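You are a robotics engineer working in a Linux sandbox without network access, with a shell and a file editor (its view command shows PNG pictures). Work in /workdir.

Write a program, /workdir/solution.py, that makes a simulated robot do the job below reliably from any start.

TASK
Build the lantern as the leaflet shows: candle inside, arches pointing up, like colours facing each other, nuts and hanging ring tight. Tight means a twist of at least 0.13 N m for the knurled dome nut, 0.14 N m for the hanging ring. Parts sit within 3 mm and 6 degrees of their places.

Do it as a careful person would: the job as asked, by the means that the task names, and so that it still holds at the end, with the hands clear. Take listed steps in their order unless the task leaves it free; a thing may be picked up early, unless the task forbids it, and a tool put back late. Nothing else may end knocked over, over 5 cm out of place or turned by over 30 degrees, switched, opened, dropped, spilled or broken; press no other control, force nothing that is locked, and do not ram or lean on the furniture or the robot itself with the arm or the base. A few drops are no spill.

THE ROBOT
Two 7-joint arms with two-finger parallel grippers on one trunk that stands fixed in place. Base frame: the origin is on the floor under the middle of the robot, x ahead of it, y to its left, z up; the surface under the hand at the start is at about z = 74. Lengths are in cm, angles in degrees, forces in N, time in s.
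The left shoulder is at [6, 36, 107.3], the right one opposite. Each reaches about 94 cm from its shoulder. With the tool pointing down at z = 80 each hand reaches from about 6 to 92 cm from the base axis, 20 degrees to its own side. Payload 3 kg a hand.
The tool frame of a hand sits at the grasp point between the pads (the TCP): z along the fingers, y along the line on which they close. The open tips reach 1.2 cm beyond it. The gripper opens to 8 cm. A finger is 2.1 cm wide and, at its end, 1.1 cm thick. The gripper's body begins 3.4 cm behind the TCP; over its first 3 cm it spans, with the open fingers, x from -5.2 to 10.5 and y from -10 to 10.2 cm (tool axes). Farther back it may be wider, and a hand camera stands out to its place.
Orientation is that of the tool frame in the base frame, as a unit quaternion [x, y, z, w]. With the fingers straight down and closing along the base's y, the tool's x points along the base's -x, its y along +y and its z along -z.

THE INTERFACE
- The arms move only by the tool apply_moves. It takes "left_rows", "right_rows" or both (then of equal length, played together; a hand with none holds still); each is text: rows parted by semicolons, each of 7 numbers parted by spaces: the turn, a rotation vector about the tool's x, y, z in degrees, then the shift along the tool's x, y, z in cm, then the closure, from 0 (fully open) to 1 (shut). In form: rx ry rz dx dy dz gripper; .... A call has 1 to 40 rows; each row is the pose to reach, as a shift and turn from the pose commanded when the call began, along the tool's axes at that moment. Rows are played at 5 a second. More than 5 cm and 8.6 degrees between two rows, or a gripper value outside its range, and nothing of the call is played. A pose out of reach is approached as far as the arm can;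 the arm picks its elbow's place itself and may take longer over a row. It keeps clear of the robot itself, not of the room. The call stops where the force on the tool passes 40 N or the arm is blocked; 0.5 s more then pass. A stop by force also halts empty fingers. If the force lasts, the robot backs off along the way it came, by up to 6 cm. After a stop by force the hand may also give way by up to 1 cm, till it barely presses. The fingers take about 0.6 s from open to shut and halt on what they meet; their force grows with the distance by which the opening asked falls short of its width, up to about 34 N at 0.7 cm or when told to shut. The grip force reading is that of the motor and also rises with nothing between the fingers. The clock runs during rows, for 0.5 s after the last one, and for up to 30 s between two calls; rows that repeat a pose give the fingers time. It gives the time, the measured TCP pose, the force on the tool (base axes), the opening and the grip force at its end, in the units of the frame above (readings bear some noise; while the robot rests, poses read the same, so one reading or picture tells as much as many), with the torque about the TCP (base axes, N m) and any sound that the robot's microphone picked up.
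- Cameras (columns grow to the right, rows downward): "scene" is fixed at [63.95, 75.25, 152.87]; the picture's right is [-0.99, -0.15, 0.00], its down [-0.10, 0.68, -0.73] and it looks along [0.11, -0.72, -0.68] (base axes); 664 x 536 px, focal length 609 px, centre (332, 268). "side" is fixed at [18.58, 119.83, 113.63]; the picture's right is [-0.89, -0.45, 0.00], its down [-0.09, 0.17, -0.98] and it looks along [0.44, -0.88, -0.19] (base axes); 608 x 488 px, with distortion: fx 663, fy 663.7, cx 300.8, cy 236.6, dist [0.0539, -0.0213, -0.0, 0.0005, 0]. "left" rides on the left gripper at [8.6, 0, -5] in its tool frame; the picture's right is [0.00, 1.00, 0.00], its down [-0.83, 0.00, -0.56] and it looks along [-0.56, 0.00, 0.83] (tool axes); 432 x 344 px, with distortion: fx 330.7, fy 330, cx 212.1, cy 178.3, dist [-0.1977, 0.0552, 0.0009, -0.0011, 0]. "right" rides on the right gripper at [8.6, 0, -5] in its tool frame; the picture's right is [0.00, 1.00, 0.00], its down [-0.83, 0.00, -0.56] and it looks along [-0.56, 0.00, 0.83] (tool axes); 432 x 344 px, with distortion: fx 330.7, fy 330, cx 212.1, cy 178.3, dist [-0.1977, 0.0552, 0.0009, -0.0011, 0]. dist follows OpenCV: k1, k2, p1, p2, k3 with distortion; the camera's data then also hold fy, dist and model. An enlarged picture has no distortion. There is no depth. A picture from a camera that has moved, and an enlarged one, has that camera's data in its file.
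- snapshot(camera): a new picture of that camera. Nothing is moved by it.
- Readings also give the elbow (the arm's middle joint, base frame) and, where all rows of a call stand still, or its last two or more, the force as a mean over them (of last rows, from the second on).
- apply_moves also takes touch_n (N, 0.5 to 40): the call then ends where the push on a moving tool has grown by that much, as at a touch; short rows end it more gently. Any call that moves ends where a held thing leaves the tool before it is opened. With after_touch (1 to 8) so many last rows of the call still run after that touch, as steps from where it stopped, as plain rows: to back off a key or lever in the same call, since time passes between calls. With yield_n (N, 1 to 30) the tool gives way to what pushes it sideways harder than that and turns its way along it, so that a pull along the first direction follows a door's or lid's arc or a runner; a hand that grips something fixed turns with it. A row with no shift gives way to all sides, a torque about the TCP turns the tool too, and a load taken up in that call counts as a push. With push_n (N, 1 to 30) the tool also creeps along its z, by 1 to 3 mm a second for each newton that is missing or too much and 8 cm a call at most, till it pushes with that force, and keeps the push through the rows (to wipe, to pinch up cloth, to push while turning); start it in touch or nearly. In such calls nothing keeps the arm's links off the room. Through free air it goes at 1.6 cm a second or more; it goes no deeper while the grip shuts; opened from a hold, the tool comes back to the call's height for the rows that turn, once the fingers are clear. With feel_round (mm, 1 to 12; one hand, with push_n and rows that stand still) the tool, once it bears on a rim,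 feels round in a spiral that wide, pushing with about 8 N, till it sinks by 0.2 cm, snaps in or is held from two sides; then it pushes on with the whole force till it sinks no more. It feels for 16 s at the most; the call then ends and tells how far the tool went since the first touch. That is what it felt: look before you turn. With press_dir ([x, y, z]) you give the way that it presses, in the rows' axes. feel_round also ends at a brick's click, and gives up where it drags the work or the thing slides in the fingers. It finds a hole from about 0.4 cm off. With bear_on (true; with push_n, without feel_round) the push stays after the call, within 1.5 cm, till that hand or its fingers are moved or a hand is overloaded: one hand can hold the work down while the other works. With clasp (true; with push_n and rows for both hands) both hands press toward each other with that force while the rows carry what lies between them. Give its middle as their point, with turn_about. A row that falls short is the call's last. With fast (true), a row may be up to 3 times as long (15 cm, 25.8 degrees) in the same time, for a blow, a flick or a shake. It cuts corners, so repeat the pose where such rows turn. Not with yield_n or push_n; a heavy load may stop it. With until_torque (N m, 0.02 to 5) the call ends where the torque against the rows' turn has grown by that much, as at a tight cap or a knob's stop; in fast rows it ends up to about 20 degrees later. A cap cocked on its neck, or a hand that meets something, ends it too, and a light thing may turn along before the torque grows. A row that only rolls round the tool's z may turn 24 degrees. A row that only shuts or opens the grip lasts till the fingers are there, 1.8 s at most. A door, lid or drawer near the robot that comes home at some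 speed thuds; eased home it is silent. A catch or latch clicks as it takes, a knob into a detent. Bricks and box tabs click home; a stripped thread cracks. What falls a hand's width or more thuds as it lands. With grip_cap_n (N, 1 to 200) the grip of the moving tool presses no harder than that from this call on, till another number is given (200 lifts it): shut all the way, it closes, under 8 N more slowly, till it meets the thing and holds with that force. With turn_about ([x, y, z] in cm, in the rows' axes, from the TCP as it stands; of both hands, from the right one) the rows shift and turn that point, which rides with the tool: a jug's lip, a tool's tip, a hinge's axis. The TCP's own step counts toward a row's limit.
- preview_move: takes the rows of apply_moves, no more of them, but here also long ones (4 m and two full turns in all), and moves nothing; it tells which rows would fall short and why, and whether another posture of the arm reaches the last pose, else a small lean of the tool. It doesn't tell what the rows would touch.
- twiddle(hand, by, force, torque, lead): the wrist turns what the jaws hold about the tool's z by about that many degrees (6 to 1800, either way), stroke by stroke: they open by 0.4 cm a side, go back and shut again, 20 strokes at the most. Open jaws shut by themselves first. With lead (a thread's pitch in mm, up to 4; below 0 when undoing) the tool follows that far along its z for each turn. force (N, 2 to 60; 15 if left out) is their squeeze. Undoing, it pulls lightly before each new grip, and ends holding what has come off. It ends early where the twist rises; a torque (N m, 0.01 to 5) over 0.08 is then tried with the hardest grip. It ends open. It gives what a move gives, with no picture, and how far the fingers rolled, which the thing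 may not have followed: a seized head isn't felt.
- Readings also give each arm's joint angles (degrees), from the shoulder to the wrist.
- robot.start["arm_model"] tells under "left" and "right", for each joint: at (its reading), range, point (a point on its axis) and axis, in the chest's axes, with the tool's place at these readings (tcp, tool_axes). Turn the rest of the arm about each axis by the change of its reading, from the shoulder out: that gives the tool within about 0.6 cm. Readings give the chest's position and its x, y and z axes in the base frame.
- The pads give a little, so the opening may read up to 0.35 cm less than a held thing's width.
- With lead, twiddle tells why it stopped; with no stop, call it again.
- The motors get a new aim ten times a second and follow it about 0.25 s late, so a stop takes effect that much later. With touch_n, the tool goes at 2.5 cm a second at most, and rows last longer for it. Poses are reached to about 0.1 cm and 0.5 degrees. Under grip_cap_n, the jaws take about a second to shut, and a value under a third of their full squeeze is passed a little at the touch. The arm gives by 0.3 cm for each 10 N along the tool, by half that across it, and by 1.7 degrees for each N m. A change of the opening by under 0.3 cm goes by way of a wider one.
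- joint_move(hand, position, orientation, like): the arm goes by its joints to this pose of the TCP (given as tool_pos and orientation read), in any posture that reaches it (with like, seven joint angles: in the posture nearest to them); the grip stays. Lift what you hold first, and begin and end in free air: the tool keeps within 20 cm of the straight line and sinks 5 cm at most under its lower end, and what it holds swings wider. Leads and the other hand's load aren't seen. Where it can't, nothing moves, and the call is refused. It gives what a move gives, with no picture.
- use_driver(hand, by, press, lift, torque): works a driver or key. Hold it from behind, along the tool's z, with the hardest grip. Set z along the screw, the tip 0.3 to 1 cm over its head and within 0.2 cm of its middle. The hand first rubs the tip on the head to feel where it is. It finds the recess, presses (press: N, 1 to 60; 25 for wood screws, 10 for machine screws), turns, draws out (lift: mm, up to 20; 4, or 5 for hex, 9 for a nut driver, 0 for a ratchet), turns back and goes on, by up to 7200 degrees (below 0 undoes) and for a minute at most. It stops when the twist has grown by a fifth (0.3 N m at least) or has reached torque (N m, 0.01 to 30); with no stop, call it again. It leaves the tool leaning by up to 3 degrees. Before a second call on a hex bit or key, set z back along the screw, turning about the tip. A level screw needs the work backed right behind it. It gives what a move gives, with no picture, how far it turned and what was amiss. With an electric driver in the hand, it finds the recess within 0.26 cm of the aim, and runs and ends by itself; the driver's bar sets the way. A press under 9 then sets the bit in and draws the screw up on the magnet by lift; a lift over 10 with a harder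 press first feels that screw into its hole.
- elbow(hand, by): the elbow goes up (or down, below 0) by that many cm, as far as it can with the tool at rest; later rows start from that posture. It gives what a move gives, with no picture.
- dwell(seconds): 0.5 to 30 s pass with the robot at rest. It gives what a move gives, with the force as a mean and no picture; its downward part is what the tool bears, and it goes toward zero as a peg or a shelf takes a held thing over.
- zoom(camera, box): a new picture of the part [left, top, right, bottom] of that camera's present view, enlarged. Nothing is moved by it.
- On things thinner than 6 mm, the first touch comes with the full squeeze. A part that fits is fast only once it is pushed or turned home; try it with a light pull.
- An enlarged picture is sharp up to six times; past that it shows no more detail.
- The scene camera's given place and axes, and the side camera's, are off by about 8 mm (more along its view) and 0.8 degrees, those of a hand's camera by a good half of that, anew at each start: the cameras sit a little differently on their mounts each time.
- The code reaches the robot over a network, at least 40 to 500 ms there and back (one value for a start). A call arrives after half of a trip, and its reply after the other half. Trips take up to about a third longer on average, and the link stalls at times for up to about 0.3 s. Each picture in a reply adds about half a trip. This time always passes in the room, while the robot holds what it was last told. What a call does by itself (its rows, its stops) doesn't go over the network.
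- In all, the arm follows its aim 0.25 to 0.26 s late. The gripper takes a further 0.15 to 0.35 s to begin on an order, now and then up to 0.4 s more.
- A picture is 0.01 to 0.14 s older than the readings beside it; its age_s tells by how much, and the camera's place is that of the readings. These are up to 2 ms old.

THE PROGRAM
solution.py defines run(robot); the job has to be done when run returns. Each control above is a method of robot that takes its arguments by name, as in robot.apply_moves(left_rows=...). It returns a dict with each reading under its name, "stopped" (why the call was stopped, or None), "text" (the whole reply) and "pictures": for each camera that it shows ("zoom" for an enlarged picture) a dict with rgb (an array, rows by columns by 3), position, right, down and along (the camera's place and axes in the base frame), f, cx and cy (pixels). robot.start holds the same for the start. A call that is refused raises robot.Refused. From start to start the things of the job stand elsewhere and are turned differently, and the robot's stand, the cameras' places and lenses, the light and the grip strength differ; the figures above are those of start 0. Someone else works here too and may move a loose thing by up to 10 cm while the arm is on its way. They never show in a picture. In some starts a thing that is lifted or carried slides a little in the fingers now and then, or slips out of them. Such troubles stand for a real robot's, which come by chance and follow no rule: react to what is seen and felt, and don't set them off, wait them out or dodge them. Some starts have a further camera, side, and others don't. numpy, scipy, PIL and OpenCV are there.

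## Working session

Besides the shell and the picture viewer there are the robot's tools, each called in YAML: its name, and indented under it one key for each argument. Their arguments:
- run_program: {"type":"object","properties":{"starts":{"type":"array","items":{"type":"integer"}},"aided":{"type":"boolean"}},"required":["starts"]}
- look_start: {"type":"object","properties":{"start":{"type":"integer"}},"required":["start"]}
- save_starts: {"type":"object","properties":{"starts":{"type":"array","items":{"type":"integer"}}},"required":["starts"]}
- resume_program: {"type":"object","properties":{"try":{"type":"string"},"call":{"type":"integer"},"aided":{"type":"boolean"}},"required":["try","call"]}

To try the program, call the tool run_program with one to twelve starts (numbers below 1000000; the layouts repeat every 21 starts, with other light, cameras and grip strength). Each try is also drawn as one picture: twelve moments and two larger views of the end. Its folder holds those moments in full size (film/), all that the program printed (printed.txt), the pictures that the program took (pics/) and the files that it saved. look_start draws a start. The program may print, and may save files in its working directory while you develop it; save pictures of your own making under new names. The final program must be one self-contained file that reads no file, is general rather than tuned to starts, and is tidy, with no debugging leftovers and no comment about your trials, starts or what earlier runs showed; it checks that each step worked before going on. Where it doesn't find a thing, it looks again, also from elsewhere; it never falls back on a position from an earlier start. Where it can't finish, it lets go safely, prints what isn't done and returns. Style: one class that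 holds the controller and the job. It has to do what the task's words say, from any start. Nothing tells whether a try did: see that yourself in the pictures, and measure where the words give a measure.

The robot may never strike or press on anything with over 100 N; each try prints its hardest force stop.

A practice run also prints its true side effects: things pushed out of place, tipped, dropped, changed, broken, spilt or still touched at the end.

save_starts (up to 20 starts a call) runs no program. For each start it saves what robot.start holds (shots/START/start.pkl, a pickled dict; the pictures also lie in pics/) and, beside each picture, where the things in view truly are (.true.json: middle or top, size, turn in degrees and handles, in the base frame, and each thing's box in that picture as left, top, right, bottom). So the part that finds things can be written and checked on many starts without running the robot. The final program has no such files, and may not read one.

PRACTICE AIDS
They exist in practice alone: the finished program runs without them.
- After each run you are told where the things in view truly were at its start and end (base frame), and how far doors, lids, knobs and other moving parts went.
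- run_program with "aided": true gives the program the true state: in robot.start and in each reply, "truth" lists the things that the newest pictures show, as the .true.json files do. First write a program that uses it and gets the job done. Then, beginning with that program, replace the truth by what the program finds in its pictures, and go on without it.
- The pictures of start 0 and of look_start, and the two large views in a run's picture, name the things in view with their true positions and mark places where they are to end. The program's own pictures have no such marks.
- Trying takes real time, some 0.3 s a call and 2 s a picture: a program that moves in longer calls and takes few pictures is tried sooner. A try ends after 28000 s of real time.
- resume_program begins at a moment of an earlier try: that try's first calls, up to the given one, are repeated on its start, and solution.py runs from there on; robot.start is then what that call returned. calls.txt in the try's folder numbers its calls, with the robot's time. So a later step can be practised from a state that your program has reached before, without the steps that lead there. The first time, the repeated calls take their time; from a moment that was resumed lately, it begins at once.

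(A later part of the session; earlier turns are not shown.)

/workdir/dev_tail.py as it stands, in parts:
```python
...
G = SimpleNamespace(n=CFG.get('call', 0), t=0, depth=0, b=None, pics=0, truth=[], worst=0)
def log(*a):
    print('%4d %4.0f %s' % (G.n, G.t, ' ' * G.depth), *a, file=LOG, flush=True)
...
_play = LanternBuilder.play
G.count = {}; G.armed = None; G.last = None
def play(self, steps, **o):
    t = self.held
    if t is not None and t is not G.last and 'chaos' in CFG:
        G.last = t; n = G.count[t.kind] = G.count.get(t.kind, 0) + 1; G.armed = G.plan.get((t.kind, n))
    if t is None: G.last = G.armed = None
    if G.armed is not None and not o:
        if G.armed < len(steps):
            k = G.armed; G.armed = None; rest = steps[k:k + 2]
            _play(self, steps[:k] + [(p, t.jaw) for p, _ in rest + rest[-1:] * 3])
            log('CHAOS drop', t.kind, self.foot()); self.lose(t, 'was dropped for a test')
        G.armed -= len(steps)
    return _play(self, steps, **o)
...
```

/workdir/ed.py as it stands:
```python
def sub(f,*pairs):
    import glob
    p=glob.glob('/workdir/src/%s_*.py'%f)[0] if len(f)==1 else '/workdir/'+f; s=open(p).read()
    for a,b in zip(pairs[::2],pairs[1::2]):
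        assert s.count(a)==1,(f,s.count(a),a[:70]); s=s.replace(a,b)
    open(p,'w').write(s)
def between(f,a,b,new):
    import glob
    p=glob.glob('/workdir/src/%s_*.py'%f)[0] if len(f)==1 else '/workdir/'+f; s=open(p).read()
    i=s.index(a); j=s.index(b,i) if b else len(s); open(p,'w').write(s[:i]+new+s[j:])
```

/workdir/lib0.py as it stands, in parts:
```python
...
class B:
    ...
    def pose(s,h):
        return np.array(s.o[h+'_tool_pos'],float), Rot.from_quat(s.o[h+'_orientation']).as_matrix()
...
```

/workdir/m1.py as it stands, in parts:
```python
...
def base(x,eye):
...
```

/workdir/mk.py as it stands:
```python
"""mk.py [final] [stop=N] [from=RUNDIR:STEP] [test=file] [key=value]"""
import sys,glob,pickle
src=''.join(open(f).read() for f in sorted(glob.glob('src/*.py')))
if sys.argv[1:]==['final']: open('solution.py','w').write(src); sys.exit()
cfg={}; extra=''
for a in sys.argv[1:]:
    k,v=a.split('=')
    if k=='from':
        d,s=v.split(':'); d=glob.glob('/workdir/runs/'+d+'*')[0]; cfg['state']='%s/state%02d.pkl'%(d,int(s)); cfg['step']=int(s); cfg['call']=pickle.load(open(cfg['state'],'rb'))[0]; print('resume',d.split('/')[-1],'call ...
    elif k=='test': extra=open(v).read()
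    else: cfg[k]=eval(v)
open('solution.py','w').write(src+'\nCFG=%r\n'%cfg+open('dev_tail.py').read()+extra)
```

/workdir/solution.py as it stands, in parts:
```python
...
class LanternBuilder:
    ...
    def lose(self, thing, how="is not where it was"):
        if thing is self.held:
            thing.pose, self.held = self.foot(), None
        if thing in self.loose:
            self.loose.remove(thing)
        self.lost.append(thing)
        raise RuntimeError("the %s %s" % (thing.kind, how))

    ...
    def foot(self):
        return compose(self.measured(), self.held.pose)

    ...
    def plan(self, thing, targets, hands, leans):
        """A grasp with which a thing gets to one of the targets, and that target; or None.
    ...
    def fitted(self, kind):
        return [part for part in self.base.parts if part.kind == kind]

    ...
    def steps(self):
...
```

```bash
cd /workdir && cat > e35.py <<'EOF'
from ed import *
sub('dev_tail.py',"""    if t is None: G.last = G.armed = None
""","""        late = G.count[t.kind, 'l'] = G.count.get((t.kind, 'l'), 0) + (t.kind not in ('nut', 'ring') or bool(self.fitted('roof')))
        G.radius = G.plan.get((t.kind, 'r', late))
    if t is None: G.last = G.armed = G.radius = None
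    if t is not None and G.radius and not o:
        near = [k for k, (p, _) in enumerate(steps) if norm(p[:2] - self.base.pose[:2]) < G.radius]
        if near:
            k = near[0]; G.radius = None
            _play(self, steps[:k + 1] + [(steps[k][0], t.jaw)] * 4)
            log('CHAOS drop', t.kind, self.foot()); self.lose(t, 'was dropped for a test')
""","G.count = {}; G.armed = None;","G.count = {}; G.armed = G.radius = None;")
EOF
python3 e35.py; cp -r src src_v5; python3 mk.py maxt=4500 "chaos={(76.6,-2.3):{('nut','r',1):11,('ring','r',1):11},(76.3,-0.4):{('nut','r',4):9},(70.5,0):{('pillar','r',3):11,('ring','r',1):5},(75.3,2.7):{('panel','r',4):11,('nut','r',2):12}}" && python3 -c "import ast;ast.parse(open('solution.py').read())"
```

```text
(no output)
```

run_program:
  starts: [18,12,13,19]
  aided: true

```text
start 18: the program ran to its end; ended at 2325 s after 1066 calls; force stops 0; side effects: none; picture: runs/030_start18/film.png
truly, at the start (base frame, cm): lantern base middle [76.6, -2.3, 80.6], turned -91.0 degrees; grooved pillar middle [81.9, -20.7, 80.6], turned -55.0 degrees; grooved pillar middle [84.8, -25.0, 80.6], turned -55.0 degrees; grooved pillar middle [87.8, -29.3, 80.6], turned -55.0 degrees; grooved pillar middle [90.7, -33.6, 80.6], turned -55.0 degrees; red glazed panel middle [63.4, 34.5, 80.0], turned 0.0 degrees; green glazed panel middle [63.4, 24.9, 80.0], turned 0.0 degrees; red glazed panel middle [63.4, 29.7, 80.0], turned 0.0 degrees; green glazed panel middle [63.4, 20.1, 80.0], turned 0.0 degrees; candle cup middle [59.2, 9.0, 75.0], turned -114.0 degrees; candle middle [60.3, 0.9, 76.5], turned -121.0 degrees; lantern roof middle [68.8, -32.4, 76.5], turned -105.0 degrees; knurled dome nut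 middle [74.4, -16.4, 75.0], turned -120.0 degrees; knurled dome nut middle [62.2, -8.6, 75.0], turned -90.0 degrees; knurled dome nut middle [66.8, -10.4, 75.0], turned -69.0 degrees; knurled dome nut middle [72.8, -11.5, 75.0], turned -69.0 degrees
truly, at the end (base frame, cm): lantern base middle [68.3, -10.3, 80.6], turned -90.0 degrees; grooved pillar middle [72.5, -14.6, 80.8], turned -2.0 degrees; grooved pillar middle [72.5, -6.1, 80.8], turned -90.0 degrees; grooved pillar middle [64.1, -14.5, 80.8], turned 1.0 degrees; grooved pillar middle [64.1, -6.1, 80.8], turned -90.0 degrees; red glazed panel middle [72.5, -10.3, 80.8], turned -90.0 degrees; green glazed panel middle [68.4, -14.5, 80.8], turned 180.0 degrees; red glazed panel middle [64.1, -10.2, 80.8], turned -90.0 degrees; green glazed panel middle [68.4, -6.1, 80.8], turned 0.0 degrees; candle cup middle [68.4, -10.3, 76.6], turned -144.0 degrees; candle middle [68.3, -10.3, 78.5], turned -120.0 degrees; lantern roof middle [68.4, -10.3, 88.6], turned -90.0 degrees; knurled dome nut middle [64.1, -6.1, 87.5], turned -8.0 degrees; knurled dome nut middle [64.1, -14.5, 87.5], turned -114.0 degrees; knurled dome nut middle [72.5, -14.5, 87.5], turned -11.0 degrees; knurled dome nut middle [72.5, -6.1, 87.5], turned -167.0 degrees
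Trouble: the nut was dropped for a test.
Trouble: the ring was dropped for a test.
The lantern is built.

start 12: the program ran to its end; ended at 974 s after 394 calls; force stops 0; side effects: none; picture: runs/030_start12/film.png
truly, at the start (base frame, cm): lantern base middle [76.3, -0.4, 80.6], turned -58.0 degrees; grooved pillar middle [80.0, -16.7, 80.6], turned -70.0 degrees; grooved pillar middle [81.8, -21.6, 80.6], turned -70.0 degrees; grooved pillar middle [83.5, -26.5, 80.6], turned -70.0 degrees; grooved pillar middle [85.3, -31.4, 80.6], turned -70.0 degrees; red glazed panel middle [84.4, 34.0, 80.0], turned -35.0 degrees; green glazed panel middle [78.9, 26.2, 80.0], turned -35.0 degrees; red glazed panel middle [81.7, 30.1, 80.0], turned -35.0 degrees; green glazed panel middle [76.1, 22.3, 80.0], turned -35.0 degrees; candle cup middle [61.8, 14.6, 75.0], turned -102.0 degrees; candle middle [76.0, 14.2, 76.5], turned -96.0 degrees; lantern roof middle [63.8, -30.1, 76.5], turned -105.0 degrees; knurled dome nut middle [58.1, -2.6, 75.0], turned -79.0 degrees; knurled dome nut middle [62.1, -12.2, 75.0], turned -58.0 degrees; knurled dome nut middle [73.1, -15.0, 75.0], turned -113.0 degrees; knurled dome nut middle [58.6, -7.7, 75.0], turned -119.0 degrees
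truly, at the end (base frame, cm): lantern base middle [65.1, -5.9, 80.6], turned -48.0 degrees; grooved pillar middle [80.0, -16.7, 80.6], turned -70.0 degrees; grooved pillar middle [81.8, -21.6, 80.6], turned -70.0 degrees; grooved pillar middle [83.5, -26.5, 80.6], turned -70.0 degrees; grooved pillar middle [85.3, -31.4, 80.6], turned -70.0 degrees; red glazed panel middle [84.4, 34.0, 80.0], turned -35.0 degrees; green glazed panel middle [78.9, 26.2, 80.0], turned -35.0 degrees; red glazed panel middle [81.7, 30.1, 80.0], turned -35.0 degrees; green glazed panel middle [76.1, 22.3, 80.0], turned -35.0 degrees; candle cup middle [65.1, -5.9, 76.6], turned -150.0 degrees; candle middle [65.2, -5.9, 78.5], turned 155.0 degrees; lantern roof middle [63.8, -30.1, 76.5], turned -105.0 degrees; knurled dome nut middle [63.0, -19.9, 75.0], turned -101.0 degrees; knurled dome nut middle [61.8, -12.4, 75.0], turned -58.0 degrees; knurled dome nut middle [77.1, -37.9, 75.0], turned -99.0 degrees; knurled dome nut middle [73.1, -34.0, 75.0], turned -180.0 degrees
Trouble: the nut was not gripped.
Trouble: the ring was not gripped.
Trouble: the ring was not gripped.
Trouble: the ring was not gripped.
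Trouble: the ring was not gripped.
Trouble: the ring was not gripped.
Trouble: the ring was not gripped.
Trouble: the ring was not gripped.
Trouble: the ring was not gripped.
Trouble: the ring was not gripped.
Trouble: the ring was not gripped.
Not done: lay out the small parts, fit a pillar, fit a pillar, fit a pillar, fit a pillar, fit a red panel, fit a red panel, fit a green panel, fit a green panel, put the roof on, tighten a nut, tighten a nut, tighten a nut, tighten a nut, tighten the ring.

start 13: the program ran to its end; ended at 1100 s after 531 calls; force stops 0; side effects: none; picture: runs/030_start13/film.png
truly, at the start (base frame, cm): lantern base middle [70.5, 0.0, 80.6], turned -81.0 degrees; grooved pillar middle [82.6, -19.8, 80.6], turned -85.0 degrees; grooved pillar middle [83.1, -25.0, 80.6], turned -85.0 degrees; grooved pillar middle [83.6, -30.1, 80.6], turned -85.0 degrees; grooved pillar middle [84.1, -35.3, 80.6], turned -85.0 degrees; red glazed panel middle [79.3, 38.4, 80.0], turned 25.0 degrees; green glazed panel middle [83.3, 29.7, 80.0], turned 25.0 degrees; red glazed panel middle [81.3, 34.1, 80.0], turned 25.0 degrees; green glazed panel middle [85.3, 25.3, 80.0], turned 25.0 degrees; candle cup middle [66.9, 17.5, 75.0], turned -64.0 degrees; candle middle [81.3, 0.6, 76.5], turned -120.0 degrees; lantern roof middle [67.7, -30.1, 76.5], turned -110.0 degrees; knurled dome nut middle [72.3, -17.7, 75.0], turned -129.0 degrees; knurled dome nut middle [65.0, -10.7, 75.0], turned -105.0 degrees; knurled dome nut middle [76.5, -10.3, 75.0], turned -113.0 degrees; knurled dome nut middle [60.1, -13.9, 75.0], turned -111.0 degrees
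truly, at the end (base frame, cm): lantern base middle [66.5, 1.6, 80.6], turned -84.0 degrees; grooved pillar middle [61.9, 5.4, 80.8], turned -84.0 degrees; grooved pillar middle [62.8, -2.9, 80.8], turned -84.0 degrees; grooved pillar middle [70.3, 6.2, 80.8], turned -87.0 degrees; grooved pillar middle [71.1, -2.1, 80.8], turned 9.0 degrees; red glazed panel middle [73.1, 17.9, 76.5], turned -124.0 degrees; green glazed panel middle [83.4, 29.5, 80.0], turned 25.0 degrees; red glazed panel middle [62.3, 1.2, 80.8], turned -84.0 degrees; green glazed panel middle [85.4, 25.1, 80.0], turned 25.0 degrees; candle cup middle [66.5, 1.7, 76.6], turned -89.0 degrees; candle middle [66.5, 1.7, 78.5], turned -24.0 degrees; lantern roof middle [67.7, -30.1, 76.5], turned -110.0 degrees; knurled dome nut middle [72.3, -17.7, 75.0], turned -129.0 degrees; knurled dome nut middle [66.9, -14.0, 75.0], turned -97.0 degrees; knurled dome nut middle [76.5, -10.3, 75.0], turned -113.0 degrees; knurled dome nut middle [60.1, -13.9, 75.0], turned -111.0 degrees
Trouble: the nut slipped out of the fingers.
Trouble: the pillar was dropped for a test.
Trouble: the panel does not go in.
Trouble: the panel does not go in.
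Trouble: the panel met something on its way down.
Trouble: the panel met something on its way down.
Trouble: the panel met something on its way down.
Trouble: the panel met something on its way down.
Trouble: the panel met something on its way down.
Trouble: the panel met something on its way down.
Trouble: the panel met something on its way down.
Trouble: the panel met something on its way down.
Not done: fit a red panel, fit a green panel, fit a green panel, put the roof on, tighten a nut, tighten a nut, tighten a nut, tighten a nut, tighten the ring.

start 19: the program ran to its end; ended at 834 s after 415 calls; force stops 0; side effects: none; picture: runs/030_start19/film.png
truly, at the start (base frame, cm): lantern base middle [75.3, 2.7, 80.6], turned -84.0 degrees; grooved pillar middle [83.9, -12.0, 80.6], turned -105.0 degrees; grooved pillar middle [82.6, -17.0, 80.6], turned -105.0 degrees; grooved pillar middle [81.2, -22.1, 80.6], turned -105.0 degrees; grooved pillar middle [79.8, -27.1, 80.6], turned -105.0 degrees; red glazed panel middle [84.4, 37.7, 80.0], turned 0.0 degrees; green glazed panel middle [84.4, 28.1, 80.0], turned 0.0 degrees; red glazed panel middle [84.4, 32.9, 80.0], turned 0.0 degrees; green glazed panel middle [84.5, 23.3, 80.0], turned 0.0 degrees; candle cup middle [61.5, 13.5, 75.0], turned -69.0 degrees; candle middle [83.9, 13.4, 76.5], turned -119.0 degrees; lantern roof middle [67.0, -34.5, 76.5], turned -109.0 degrees; knurled dome nut middle [62.5, -6.6, 75.0], turned -118.0 degrees; knurled dome nut middle [72.5, -13.2, 75.0], turned -104.0 degrees; knurled dome nut middle [62.0, 0.5, 75.0], turned -127.0 degrees; knurled dome nut middle [70.5, -22.5, 75.0], turned -57.0 degrees
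truly, at the end (base frame, cm): lantern base middle [65.6, -8.1, 80.6], turned -88.0 degrees; grooved pillar middle [61.3, -4.0, 80.8], turned -89.0 degrees; grooved pillar middle [80.4, -17.6, 81.3], turned -118.0 degrees; grooved pillar middle [69.7, -3.7, 80.8], turned -88.0 degrees; grooved pillar middle [61.5, -12.4, 80.8], turned -88.0 degrees; red glazed panel middle [84.4, 37.7, 80.0], turned 0.0 degrees; green glazed panel middle [84.4, 28.1, 80.0], turned 0.0 degrees; red glazed panel middle [84.4, 32.9, 80.0], turned 0.0 degrees; green glazed panel middle [84.5, 23.3, 80.0], turned 0.0 degrees; candle cup middle [65.6, -8.2, 76.6], turned -72.0 degrees; candle middle [65.6, -8.1, 78.5], turned -132.0 degrees; lantern roof middle [67.0, -34.5, 76.5], turned -109.0 degrees; knurled dome nut middle [65.0, -24.0, 75.0], turned -135.0 degrees; knurled dome nut middle [77.1, -35.9, 75.0], turned -22.0 degrees; knurled dome nut middle [74.9, -41.9, 75.0], turned -127.0 degrees; knurled dome nut middle [65.0, -44.0, 75.0], turned 20.0 degrees
Trouble: the pillar slipped out of the fingers.
Trouble: the pillar cannot be brought within easy reach.
Trouble: the pillar cannot be brought within easy reach.
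Trouble: the pillar cannot be brought within easy reach.
Trouble: the pillar cannot be brought within easy reach.
Trouble: the pillar cannot be brought within easy reach.
Trouble: the pillar cannot be brought within easy reach.
Trouble: the pillar cannot be brought within easy reach.
Trouble: the pillar cannot be brought within easy reach.
Trouble: the pillar cannot be brought within easy reach.
Not done: fit a pillar, fit a red panel, fit a red panel, fit a green panel, fit a green panel, put the roof on, tighten a nut, tighten a nut, tighten a nut, tighten a nut, tighten the ring.
```

```bash
cd /workdir; grep -vE "^ *[0-9]+ +[0-9]+ +(turn|joints)" runs/030_start12/log.txt | cut -c1-210 | sed -n '/make_handy/,$p' | head -90
```

```text
 215  469  make_handy l
 215  469   relocate l ring [65.24 -6.06 74.   39.56  0.    0.  ]
 219  479      ~ ring [89.13  7.93 73.98 99.81] moved [-0.07  0.13 -5.19] seen 0.73 
 219  479      located ring [89.13  7.93 74.   99.81  0.    0.  ] 
 219  479     grip l ring view
 224  497      . l [89.71  7.45 79.67] F [-0.9, -0.7, -0.6] T 0.01 w 4.82 {'touch_n': 4} the left forearm leant on something, up to 44 N hardest press of base, trunk or arm so far: 43 N stops so far: 1 stopped 
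 224  497      gripped False [89.71  7.45 79.67 -9.77 35.08 -6.86] w 4.82 0.1 offset [ -1.79   0.    -2.65 110.   -34.    -0.  ]
 225  498      . l [89.73  7.34 90.75] F [-0.3, -0.2, -0.8] T 0.03 w 4.82 {} the left forearm leant on something, up to 5 N hardest press of base, trunk or arm so far: 43 N stops so far: 1
 225  498     !! pick the ring was not gripped
 225  498   hunt l ring
 226  502      . l [ 75.93  -0.32 100.59] F [-0.5, -0.1, 0.7] T 0.01 w 8.0 {} hardest press of base, trunk or arm so far: 43 N stops so far: 1
 228  506      . l [ 78.98  18.32 100.69] F [-0.3, 0.4, 0.6] T 0.0 w 8.0 {} hardest press of base, trunk or arm so far: 43 N stops so far: 1
 230  511      . l [ 85.32  12.59 102.8 ] F [-0.6, -0.4, -0.2] T 0.0 w 8.0 {} hardest press of base, trunk or arm so far: 43 N stops so far: 1
 231  511    ~ recognised ring [89.15  7.93 74.   99.29  0.    0.  ] seen 0.68  None
 231  511  make_handy l
 231  511   relocate l ring [65.24 -6.06 74.   39.56  0.    0.  ]
 232  529        . l [86.4  13.31 89.79] F [0.1, 0.1, -0.3] T -0.04 w 8.0 {} hardest press of base, trunk or arm so far: 43 N stops so far: 1
 234  533        . l [83.51  9.23 89.83] F [-0.7, 0.4, 0.5] T 0.01 w 8.0 {} hardest press of base, trunk or arm so far: 43 N stops so far: 1
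 235  533      ~ ring [89.13  7.98 74.04 99.97] moved [-0.02  0.05  0.68] seen 0.89 
 235  533      located ring [89.13  7.98 74.   99.97  0.    0.  ] 
 235  533     grip l ring view
 236  538       . l [89.14  8.   90.38] F [-0.5, 0.1, 0.1] T 0.02 w 4.79 {} hardest press of base, trunk or arm so far: 43 N stops so far: 1
 237  542      . l [89.01  8.07 80.14] F [-0.1, 0.0, 0.4] T -0.03 w 4.79 {'touch_n': 4} hardest press of base, trunk or arm so far: 43 N stops so far: 1
 238  543      . l [89.14  7.94 80.13] F [0.0, 0.1, -0.5] T 0.01 w 4.79 {} hardest press of base, trunk or arm so far: 43 N stops so far: 1
 239  544      . l [89.17  7.94 80.28] F [0.3, 0.0, -0.3] T 0.0 w 4.79 {} hardest press of base, trunk or arm so far: 43 N stops so far: 1
 240  546      . l [89.09  8.01 80.21] F [-1.1, 0.5, 0.1] T -0.01 w 4.79 {} hardest press of base, trunk or arm so far: 43 N stops so far: 1
 241  546      . l [89.15  7.92 80.09] F [-0.7, 0.1, -0.9] T -0.01 w 4.79 {} hardest press of base, trunk or arm so far: 43 N stops so far: 1
 242  548      . l [89.08  8.02 80.21] F [-0.1, 0.0, -1.1] T 0.0 w 4.79 {} hardest press of base, trunk or arm so far: 43 N stops so far: 1
 243  550      . l [89.57  7.58 79.41] F [0.5, 0.2, 0.4] T -0.01 w 4.79 {'touch_n': 4} the left forearm leant on something, up to 45 N hardest press of base, trunk or arm so far: 44 N stops so far: 2 stopped in
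 243  550      gripped False [89.57  7.58 79.41 -9.75 34.35 -6.9 ] w 4.79 0.0 offset [ -1.79   0.    -2.65 110.   -34.     0.  ]
 244  551      . l [89.53  7.7  90.53] F [0.0, 0.5, 0.2] T 0.0 w 4.79 {} the left forearm leant on something, up to 5 N hardest press of base, trunk or arm so far: 44 N stops so far: 2
 244  551     !! pick the ring was not gripped
 244  551   hunt l ring
 245  554      . l [ 75.95  -0.33 100.82] F [-0.8, -0.1, 0.1] T 0.0 w 7.99 {} hardest press of base, trunk or arm so far: 44 N stops so far: 2
 247  559      . l [ 79.05  18.41 100.75] F [0.0, 1.0, 0.5] T 0.01 w 7.99 {} hardest press of base, trunk or arm so far: 44 N stops so far: 2
 249  564      . l [ 85.31  12.62 102.91] F [-0.4, 0.9, -0.3] T 0.0 w 7.99 {} hardest press of base, trunk or arm so far: 44 N stops so far: 2
 250  564    ~ recognised ring [89.16  7.95 73.99 99.78  0.    0.  ] seen 0.69  None
 250  564  make_handy l
 250  564   relocate l ring [65.24 -6.06 74.   39.56  0.    0.  ]
 251  583        . l [86.41 13.3  89.84] F [-0.1, 0.0, 0.6] T -0.02 w 7.99 {} hardest press of base, trunk or arm so far: 44 N stops so far: 2
 253  586        . l [83.52  9.1  89.84] F [0.2, -0.6, -0.5] T -0.01 w 7.99 {} hardest press of base, trunk or arm so far: 44 N stops so far: 2
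 254  586      ~ ring [ 89.11   7.96  74.02 100.01] moved [-0.04  0.    0.23] seen 0.88 
 254  586      located ring [ 89.11   7.96  74.   100.01   0.     0.  ] 
 254  586     grip l ring view
 255  591       . l [89.07  7.85 90.44] F [1.1, 0.3, 0.4] T 0.0 w 4.8 {} hardest press of base, trunk or arm so far: 44 N stops so far: 2
 256  596      . l [89.02  7.99 80.06] F [0.9, -0.3, 0.0] T -0.03 w 4.8 {'touch_n': 4} hardest press of base, trunk or arm so far: 44 N stops so far: 2
 257  597      . l [89.14  7.95 80.2 ] F [-0.5, 0.1, 0.0] T 0.0 w 4.8 {} hardest press of base, trunk or arm so far: 44 N stops so far: 2
 258  598      . l [89.77  7.44 79.62] F [0.1, -0.3, 0.0] T 0.0 w 4.8 {'touch_n': 4} the left forearm leant on something, up to 46 N hardest press of base, trunk or arm so far: 46 N stops so far: 3 stopped in r
 258  598      gripped False [89.77  7.44 79.62 -9.51 34.59 -6.85] w 4.8 0.1 offset [ -1.79  -0.    -2.65 110.   -34.    -0.  ]
 259  600      . l [89.7   7.37 90.63] F [0.1, 0.2, -0.3] T 0.0 w 4.8 {} the left forearm leant on something, up to 9 N hardest press of base, trunk or arm so far: 46 N stops so far: 3
 259  600     !! pick the ring was not gripped
 259  600   hunt l ring
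 260  603      . l [ 75.87  -0.36 100.62] F [-0.7, 0.2, -0.5] T -0.01 w 7.99 {} hardest press of base, trunk or arm so far: 46 N stops so far: 3
 262  608      . l [ 79.18  18.29 100.73] F [-0.1, -0.1, 0.9] T -0.01 w 7.99 {} hardest press of base, trunk or arm so far: 46 N stops so far: 3
 264  612      . l [ 85.24  12.72 102.92] F [-0.4, -0.5, 0.1] T -0.01 w 7.99 {} hardest press of base, trunk or arm so far: 46 N stops so far: 3
 265  612    ~ recognised ring [89.14  7.93 73.99 99.11  0.    0.  ] seen 0.70  None
 265  612  make_handy l
 265  612   relocate l ring [65.24 -6.06 74.   39.56  0.    0.  ]
 266  632        . l [86.39 13.25 89.88] F [0.3, 0.4, -0.1] T -0.02 w 7.99 {} hardest press of base, trunk or arm so far: 46 N stops so far: 3
 268  636        . l [83.58  9.2  89.78] F [0.1, 1.0, -1.0] T -0.03 w 7.99 {} hardest press of base, trunk or arm so far: 46 N stops so far: 3
 269  636      ~ ring [89.14  7.97 74.03 99.32] moved [0.   0.04 0.21] seen 0.91 
 269  636      located ring [89.14  7.97 74.   99.32  0.    0.  ] 
 269  636     grip l ring view
 270  641       . l [89.17  7.88 90.23] F [0.6, -0.6, 0.0] T -0.03 w 4.8 {} hardest press of base, trunk or arm so far: 46 N stops so far: 3
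 271  646      . l [89.05  7.96 80.12] F [0.7, -0.3, 0.5] T 0.02 w 4.8 {'touch_n': 4} hardest press of base, trunk or arm so far: 46 N stops so far: 3
 272  646      . l [89.16  7.99 80.19] F [-0.2, -0.4, -0.9] T 0.01 w 4.8 {} hardest press of base, trunk or arm so far: 46 N stops so far: 3
 273  648      . l [89.16  7.89 80.21] F [-0.3, -0.1, 0.5] T -0.04 w 4.8 {} hardest press of base, trunk or arm so far: 46 N stops so far: 3
 274  649      . l [89.18  8.02 80.19] F [-0.5, -0.8, -0.5] T -0.01 w 4.8 {} hardest press of base, trunk or arm so far: 46 N stops so far: 3
 275  650      . l [89.11  7.97 80.18] F [0.2, -0.8, -0.1] T -0.02 w 4.8 {} hardest press of base, trunk or arm so far: 46 N stops so far: 3
 276  651      . l [89.1   7.97 80.18] F [0.0, 1.3, 0.5] T -0.01 w 4.8 {} hardest press of base, trunk or arm so far: 46 N stops so far: 3
 277  653      . l [89.73  7.57 79.62] F [0.8, 1.1, 0.4] T -0.03 w 4.8 {'touch_n': 4} the left forearm leant on something, up to 45 N hardest press of base, trunk or arm so far: 46 N stops so far: 4 stopped in 
 277  653      gripped False [ 89.73   7.57  79.62 -10.49  35.    -7.19] w 4.8 0.1 offset [ -1.79  -0.    -2.65 110.   -34.    -0.  ]
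 278  654      . l [89.76  7.61 90.73] F [-0.4, 0.6, 0.5] T -0.01 w 4.8 {} the left forearm leant on something, up to 10 N hardest press of base, trunk or arm so far: 46 N stops so far: 4
 278  654     !! pick the ring was not gripped
 278  654   hunt l ring
 279  658      . l [ 75.82  -0.26 100.7 ] F [0.0, -0.2, 0.5] T -0.04 w 8.0 {} hardest press of base, trunk or arm so far: 46 N stops so far: 4
 281  662      . l [ 78.99  18.4  100.66] F [0.1, 0.5, 0.7] T 0.02 w 8.0 {} hardest press of base, trunk or arm so far: 46 N stops so far: 4
 283  666      . l [ 85.23  12.82 102.82] F [0.3, 0.1, -0.8] T -0.03 w 8.0 {} hardest press of base, trunk or arm so far: 46 N stops so far: 4
 284  666    ~ recognised ring [89.16  7.92 73.99 99.54  0.    0.  ] seen 0.69  None
 284  666  make_handy l
 284  666   relocate l ring [65.24 -6.06 74.   39.56  0.    0.  ]
 285  683        . l [86.39 13.3  89.79] F [-0.1, 0.3, 0.3] T -0.01 w 8.0 {} hardest press of base, trunk or arm so far: 46 N stops so far: 4
 287  686        . l [83.45  9.19 89.7 ] F [-0.4, 0.5, -0.1] T 0.0 w 8.0 {} hardest press of base, trunk or arm so far: 46 N stops so far: 4
 288  686      ~ ring [89.11  7.98 74.07 99.97] moved [-0.04  0.06  0.43] seen 0.88 
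 288  686      located ring [89.11  7.98 74.   99.97  0.    0.  ] 
 288  686     grip l ring view
 289  690       . l [89.08  7.99 90.33] F [0.3, -0.4, -0.6] T 0.01 w 4.78 {} hardest press of base, trunk or arm so far: 46 N stops so far: 4
 290  695      . l [89.    8.07 80.01] F [-0.2, -0.1, 0.1] T 0.0 w 4.78 {'touch_n': 4} hardest press of base, trunk or arm so far: 46 N stops so far: 4
 291  696      . l [89.07  7.93 80.22] F [0.2, 0.8, -0.3] T 0.0 w 4.78 {} hardest press of base, trunk or arm so far: 46 N stops so far: 4
 292  697      . l [89.08  7.93 80.24] F [0.4, -0.5, 0.2] T 0.03 w 4.78 {} hardest press of base, trunk or arm so far: 46 N stops so far: 4
```

```bash
cd /workdir && ls runs/030_start12 | head -40; ls runs/030_start12/film; grep -n "joints" runs/030_start12/log.txt | head -20; sed -n 220,228p runs/030_start12/calls.txt | cut -c1-300; grep -vE "^ *[0-9]+ +[0-9]+ +(turn)" runs/030_start12/log.txt | cut -c1-210 | sed -n '1,/make_handy/p' | head -90
```

```text
calls.txt
film
film.png
k0050_huntnut.pkl
k0148_heldcup.pkl
k0231_huntring.pkl
k0250_huntring.pkl
k0265_huntring.pkl
k0284_huntring.pkl
k0303_huntring.pkl
k0323_huntring.pkl
k0342_huntring.pkl
k0362_huntring.pkl
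k0381_huntring.pkl
log.txt
o0050_huntnut.jpg
o0148_heldcup.jpg
o0231_huntring.jpg
o0250_huntring.jpg
o0265_huntring.jpg
o0284_huntring.jpg
o0303_huntring.jpg
o0323_huntring.jpg
o0342_huntring.jpg
o0362_huntring.jpg
o0381_huntring.jpg
pics
printed.txt
solution.py
state01.pkl
state02.pkl
state03.pkl
state04.pkl
00_0s.png
01_29s.png
02_77s.png
03_117s.png
04_178s.png
05_227s.png
06_284s.png
07_356s.png
08_443s.png
09_632s.png
10_788s.png
11_974s.png
71: 181  416        joints left [74.9, 43.8, -47.3, 81.8, 32.7, 68.5, 63.4] [60.1, -10.34, 98.08]
220 486.2 s apply_moves
221 489.2 s apply_moves
222 494.0 s apply_moves
223 495.1 s apply_moves
224 497.0 s apply_moves
225 498.5 s apply_moves
226 501.7 s apply_moves
227 501.9 s zoom
228 506.0 s apply_moves
  12   24    ~ mount [-0.04  0.32  0.31 -0.38  0.1  -0.49  0.06] seen 0.94
  24   51    ~ mount [-0.08 -0.18  0.29 -0.12  0.01  0.03  0.02] seen 0.88
  24   51    ~ mount [-0.09 -0.24  0.39 -0.15  0.03 -0.04  0.1 ] seen 0.94
  24   51    missing [] base [76.2  -0.2  29.46] roof[ 63.8 -30.2] cup[61.8 14.4] candle[76.  14.2] nut[ 73.2 -15. ] nut[ 62.2 -12.2] nut[58.2 -2.6] nut[58.6 -7.6] ring[89.2  7.8]
  24   51  == step 1 done True cpu 12
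  24   51  fit_inside r cup
  24   51   pull_base r fn
  24   51    relocate r nut [65.   -3.93 74.   55.37  0.    0.  ] arr
  28   81       ~ nut [ 73.15 -15.03  74.07   0.  ] moved [-0.05 -0.03  0.  ] seen 0.84 true d=[-0.05  0.03] z=74.0 dyaw=-113 tilt=0
  28   81       located nut [ 73.15 -15.03  74.     0.     0.     0.  ] true d=[-0.05  0.03] z=74.0 dyaw=-113 tilt=0
  28   81      grip r nut view
  43  105       gripped False [ 73.14 -14.98  75.64  15.05  13.44   3.51] w 3.4 0.1 offset [ -0.4    0.    -1.59 -15.   -14.     0.  ]
  44  107      !! pick the nut was not gripped
  44  107   hunt r nut
  50  121    ~ recognised nut [69.33 -7.84 74.02 90.    0.    0.  ] seen 0.76 true d=[-0.03  0.04] z=74.0 dyaw=167 tilt=0 {'name': 'knurled dome nut', 'centre': [69.3, -7.8, 75.0], 'size': [1.8, 1.8, 2.0], 'yaw
  50  121  fit_inside r cup
  50  121   pull_base r fn
  50  121    relocate r nut [65.   -3.93 74.   55.37  0.    0.  ] arr
  55  155       ~ nut [58.17 -2.65 74.05  0.  ] moved [-0.03 -0.05  0.  ] seen 0.81 true d=[-0.07  0.05] z=74.0 dyaw=-79 tilt=0
  55  155       located nut [58.17 -2.65 74.    0.    0.    0.  ] true d=[-0.07  0.05] z=74.0 dyaw=-79 tilt=0
  55  155      grip r nut view
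  69  178       gripped True [58.14 -2.61 75.38 74.89  0.07 -0.09] w 1.65 31.7 offset [  0.    -0.    -1.45 -75.    -0.    -0.  ]
  70  180     set_aside r [[ 63.  -20.   74.  -97.1   0.    0. ] [ 63.  -20.   74.  -97.1   0.    0. ] [ 73.  -34.   74.  -75.1   0.    0. ] [ 73.   -36.    74.   -75.99   0.     0.  ]]
  72  189       hover tool [ 63.02 -19.98  75.38  52.79  -0.04  -0.06] foot miss [-0.04  0.12  1.13] [ 0.04 -0.2 ]
  73  192      . r [ 63.   -19.86  75.38] F [-0.2, -0.4, 0.2] T 0.02 w 1.65 {'touch_n': 2.5} stopped in row 13 (right hand): the force on the tool changed by as much as was asked; the commanded pose now lies on
  75  195       let go nut [ 62.98 -19.89  74.   -22.17   0.04  -0.2 ]
  75  195    relocate r nut [65.   -3.93 74.   55.37  0.    0.  ] arr
  79  204       ~ nut [58.6  -7.66 74.04  0.  ] moved [-0.   -0.06  0.  ] seen 0.81 true d=[ 0.   -0.04] z=74.0 dyaw=-119 tilt=0
  79  204       located nut [58.6  -7.66 74.    0.    0.    0.  ] true d=[ 0.   -0.04] z=74.0 dyaw=-119 tilt=0
  79  204      grip r nut view
  88  221       gripped True [58.66 -7.65 75.45 74.89 -0.14  0.18] w 1.67 31.5 offset [ -0.     0.    -1.45 -75.    -0.    -0.  ]
  89  223     set_aside r [[ 73.  -34.   74.  -75.1   0.    0. ] [ 73.  -34.   74.  -75.1   0.    0. ] [ 73.   -36.    74.   -75.99   0.     0.  ] [ 61.   -40.    74.   -96.33   0.     0.  ]]
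  91  233       hover tool [ 73.03 -33.99  75.45  14.78   0.13   0.04] foot miss [ 0.12 -0.11  1.13] [-0.05  0.21]
  92  236      . r [ 73.1  -34.    75.43] F [0.6, -0.1, 0.6] T 0.02 w 1.64 {'touch_n': 2.5} stopped in row 15 (right hand): the force on the tool changed by as much as was asked; the commanded pose now lies on 
  94  239       let go nut [ 73.07 -34.    73.98 -60.18  -0.05   0.21]
  94  239    relocate r nut [65.   -3.93 74.   55.37  0.    0.  ] arr
  98  249       ~ nut [69.28 -7.85 74.09 90.  ] moved [-0.04 -0.01  0.  ] seen 0.86 true d=[0.02 0.05] z=74.0 dyaw=167 tilt=0
  98  249       located nut [69.28 -7.85 74.   90.    0.    0.  ] true d=[0.02 0.05] z=74.0 dyaw=167 tilt=0
  98  249      grip r nut view
 104  263       gripped True [69.28 -7.83 75.49 45.12  4.71  4.81] w 1.67 30.9 offset [-0.19  0.   -1.53 45.   -7.   -0.  ]
 105  265     set_aside r [[ 77.  -38.   74.  -70.6   0.    0. ] [ 77.  -38.   74.  -70.6   0.    0. ] [ 71.   -40.    74.   -80.56   0.     0.  ] [ 73.  -40.   74.  -77.5   0.    0. ]]
 107  275       hover tool [ 77.01 -37.99  75.49  49.52   4.37   5.12] foot miss [0.09 0.03 1.11] [-0.16 -0.02]
 108  278      . r [ 77.1  -37.9   75.48] F [-0.2, 0.3, -0.3] T 0.03 w 1.66 {'touch_n': 2.5} stopped in row 15 (right hand): the force on the tool changed by as much as was asked; the commanded pose now lies on
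 110  281       let go nut [ 77.09 -37.91  73.99  94.38  -0.16  -0.02]
 110  281    haul r rod [-11.32  -6.39] 0.20 [65.   -3.93 74.   55.37  0.    0.  ]
 114  288      ~ base [76.32 -0.44 74.07 31.69] moved [ 0.12 -0.24  2.23] seen 0.90 true d=[-0.02  0.04] z=74.0 dyaw=0 tilt=0
 114  288     grip r rod view
 128  307      gripped True [70.56  1.   85.28 76.68  0.02  0.16] w 0.42 30.8 offset [  0.   -0.  -11.3 -45.   -0.   -0. ]
 137  324      ~ base [65.22 -6.05 74.09 39.62] moved [  0.21  -2.11 -15.75] seen 0.95 true d=[-0.02  0.05] z=74.0 dyaw=0 tilt=0
 141  331       ~ cup [61.82 14.56 73.99  0.  ] moved [0.02 0.16 0.  ] seen 0.78 true d=[-0.02  0.04] z=74.0 dyaw=-102 tilt=0
 141  331       located cup [61.82 14.56 74.    0.    0.    0.  ] true d=[-0.02  0.04] z=74.0 dyaw=-102 tilt=0
 141  331      grip r cup view
 145  344       gripped True [61.85 14.55 76.63 90.08  0.24  0.08] w 4.0 12.0 offset [  0.     0.    -2.65 -90.    -0.    -0.  ]
 148  348    ~ held cup [  0.03   0.    -2.64 -90.08  -0.08  -0.  ] moved [ 0.02  0.   -0.01  0.    0.  ] seen 0.58 true d=[-0.   -0.08] z=88.8 dyaw=-102 tilt=1
 151  352    hover tool [65.19 -6.07 83.21 39.62  0.06  0.05] foot miss [-0.01  0.03  8.06] [ 0.3  -0.04]
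 152  352   ~ base [65.27 -6.01 74.   39.71] moved [0.05 0.04 0.09] seen 0.93 true d=[-0.07  0.01] z=74.0 dyaw=0 tilt=0
 156  359    let go cup [ 65.23  -6.05  80.57 -50.2    0.3   -0.04]
 160  365     ~ base [65.24 -6.03 74.08 39.67] moved [0.03 0.02 0.05] seen 0.90 true d=[-0.04  0.03] z=74.0 dyaw=0 tilt=0
 160  365    ~ cup [65.24 -6.03 75.5  39.67] moved [-0.01 -0.01  0.  ] seen 0.89 true d=[-0.04 -0.07] z=75.6 dyaw=168 tilt=0
 160  365  == step 2 done True cpu 56
 160  365  fit_inside r candle
 160  365     relocate r candle [65.24 -6.03 74.   39.67  0.    0.  ]
 165  381        ~ candle [76.02 14.18 73.95  0.  ] moved [ 0.02 -0.02  0.  ] seen 0.84 true d=[-0.02  0.02] z=74.0 dyaw=-96 tilt=0
 165  381        located candle [76.02 14.18 74.    0.    0.    0.  ] true d=[-0.02  0.02] z=74.0 dyaw=-96 tilt=0
 165  381       grip l candle view
 174  398        gripped True [76.02 14.17 79.05 44.9   5.14  4.98] w 2.57 14.2 offset [ -0.61   0.    -4.96 -45.    -7.    -0.  ]
 175  399      set_aside l [[77.   12.   74.   56.89  0.    0.  ] [77.   12.   74.   56.89  0.    0.  ] [75.   12.   74.   61.57  0.    0.  ] [73.   14.   74.   68.83  0.    0.  ]]
 177  407        hover tool [76.99 11.99 79.05 41.79  5.34  4.77] foot miss [-0.02 -0.1   1.17] [-0.02 -0.04]
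 178  410       . l [77.01 11.89 79.05] F [0.6, 0.7, 0.4] T 0.01 w 2.57 {'touch_n': 2.5} stopped in row 15 (left hand): the force on the tool changed by as much as was asked; the commanded pose now lies on the 
 180  413        let go candle [77.01 11.89 74.   -3.09 -0.02 -0.04]
 181  416        joints left [74.9, 43.8, -47.3, 81.8, 32.7, 68.5, 63.4] [60.1, -10.34, 98.08]
 184  419      ~ base [65.23 -6.05 74.06 39.57] moved [-0.02 -0.02 -0.1 ] seen 0.88 true d=[-0.03  0.05] z=74.0 dyaw=0 tilt=0
 188  426       ~ candle [77.03 11.9  73.93 -3.09] moved [0.01 0.01 0.  ] seen 0.79 true d=[-0.03 -0.  ] z=74.0 dyaw=-96 tilt=0
 188  426       located candle [77.03 11.9  74.   -3.09  0.    0.  ] true d=[-0.03 -0.  ] z=74.0 dyaw=-96 tilt=0
 188  426      grip l candle view
 197  443       gripped True [77.03 11.92 78.97 56.82 -0.05  0.1 ] w 2.6 14.8 offset [  0.   0.  -5. -60.  -0.  -0.]
 200  448    ~ held candle [ -0.03   0.    -5.11 -59.91   0.01  -0.02] moved [-0.01  0.   -0.14  0.06 -0.02] seen 0.63 true d=[-0.04 -0.02] z=88.8 dyaw=-96 tilt=0
 206  456    hover tool [ 65.24  -6.07  83.34 -50.43   0.01   0.02] foot miss [-0.   -0.02  7.94] [ 0.2  -0.12]
 207  456   ~ base [65.25 -6.07 74.   39.5 ] moved [ 0.03 -0.03 -0.08] seen 0.86 true d=[-0.05  0.07] z=74.0 dyaw=1 tilt=0
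 211  464    let go candle [  65.22   -6.08   78.09 -110.58    0.2    -0.12]
 215  469     ~ base [65.24 -6.06 74.02 39.56] moved [ 0.02 -0.02 -0.02] seen 0.87 true d=[-0.04  0.06] z=74.0 dyaw=0 tilt=0
 215  469    ~ candle [65.32 -6.05 75.95 39.56] moved [0.08 0.02 0.  ] seen 0.97 true d=[-0.02  0.05] z=76.0 dyaw=113 tilt=0
 215  469  == step 3 done True cpu 11
 215  469  make_handy l
```

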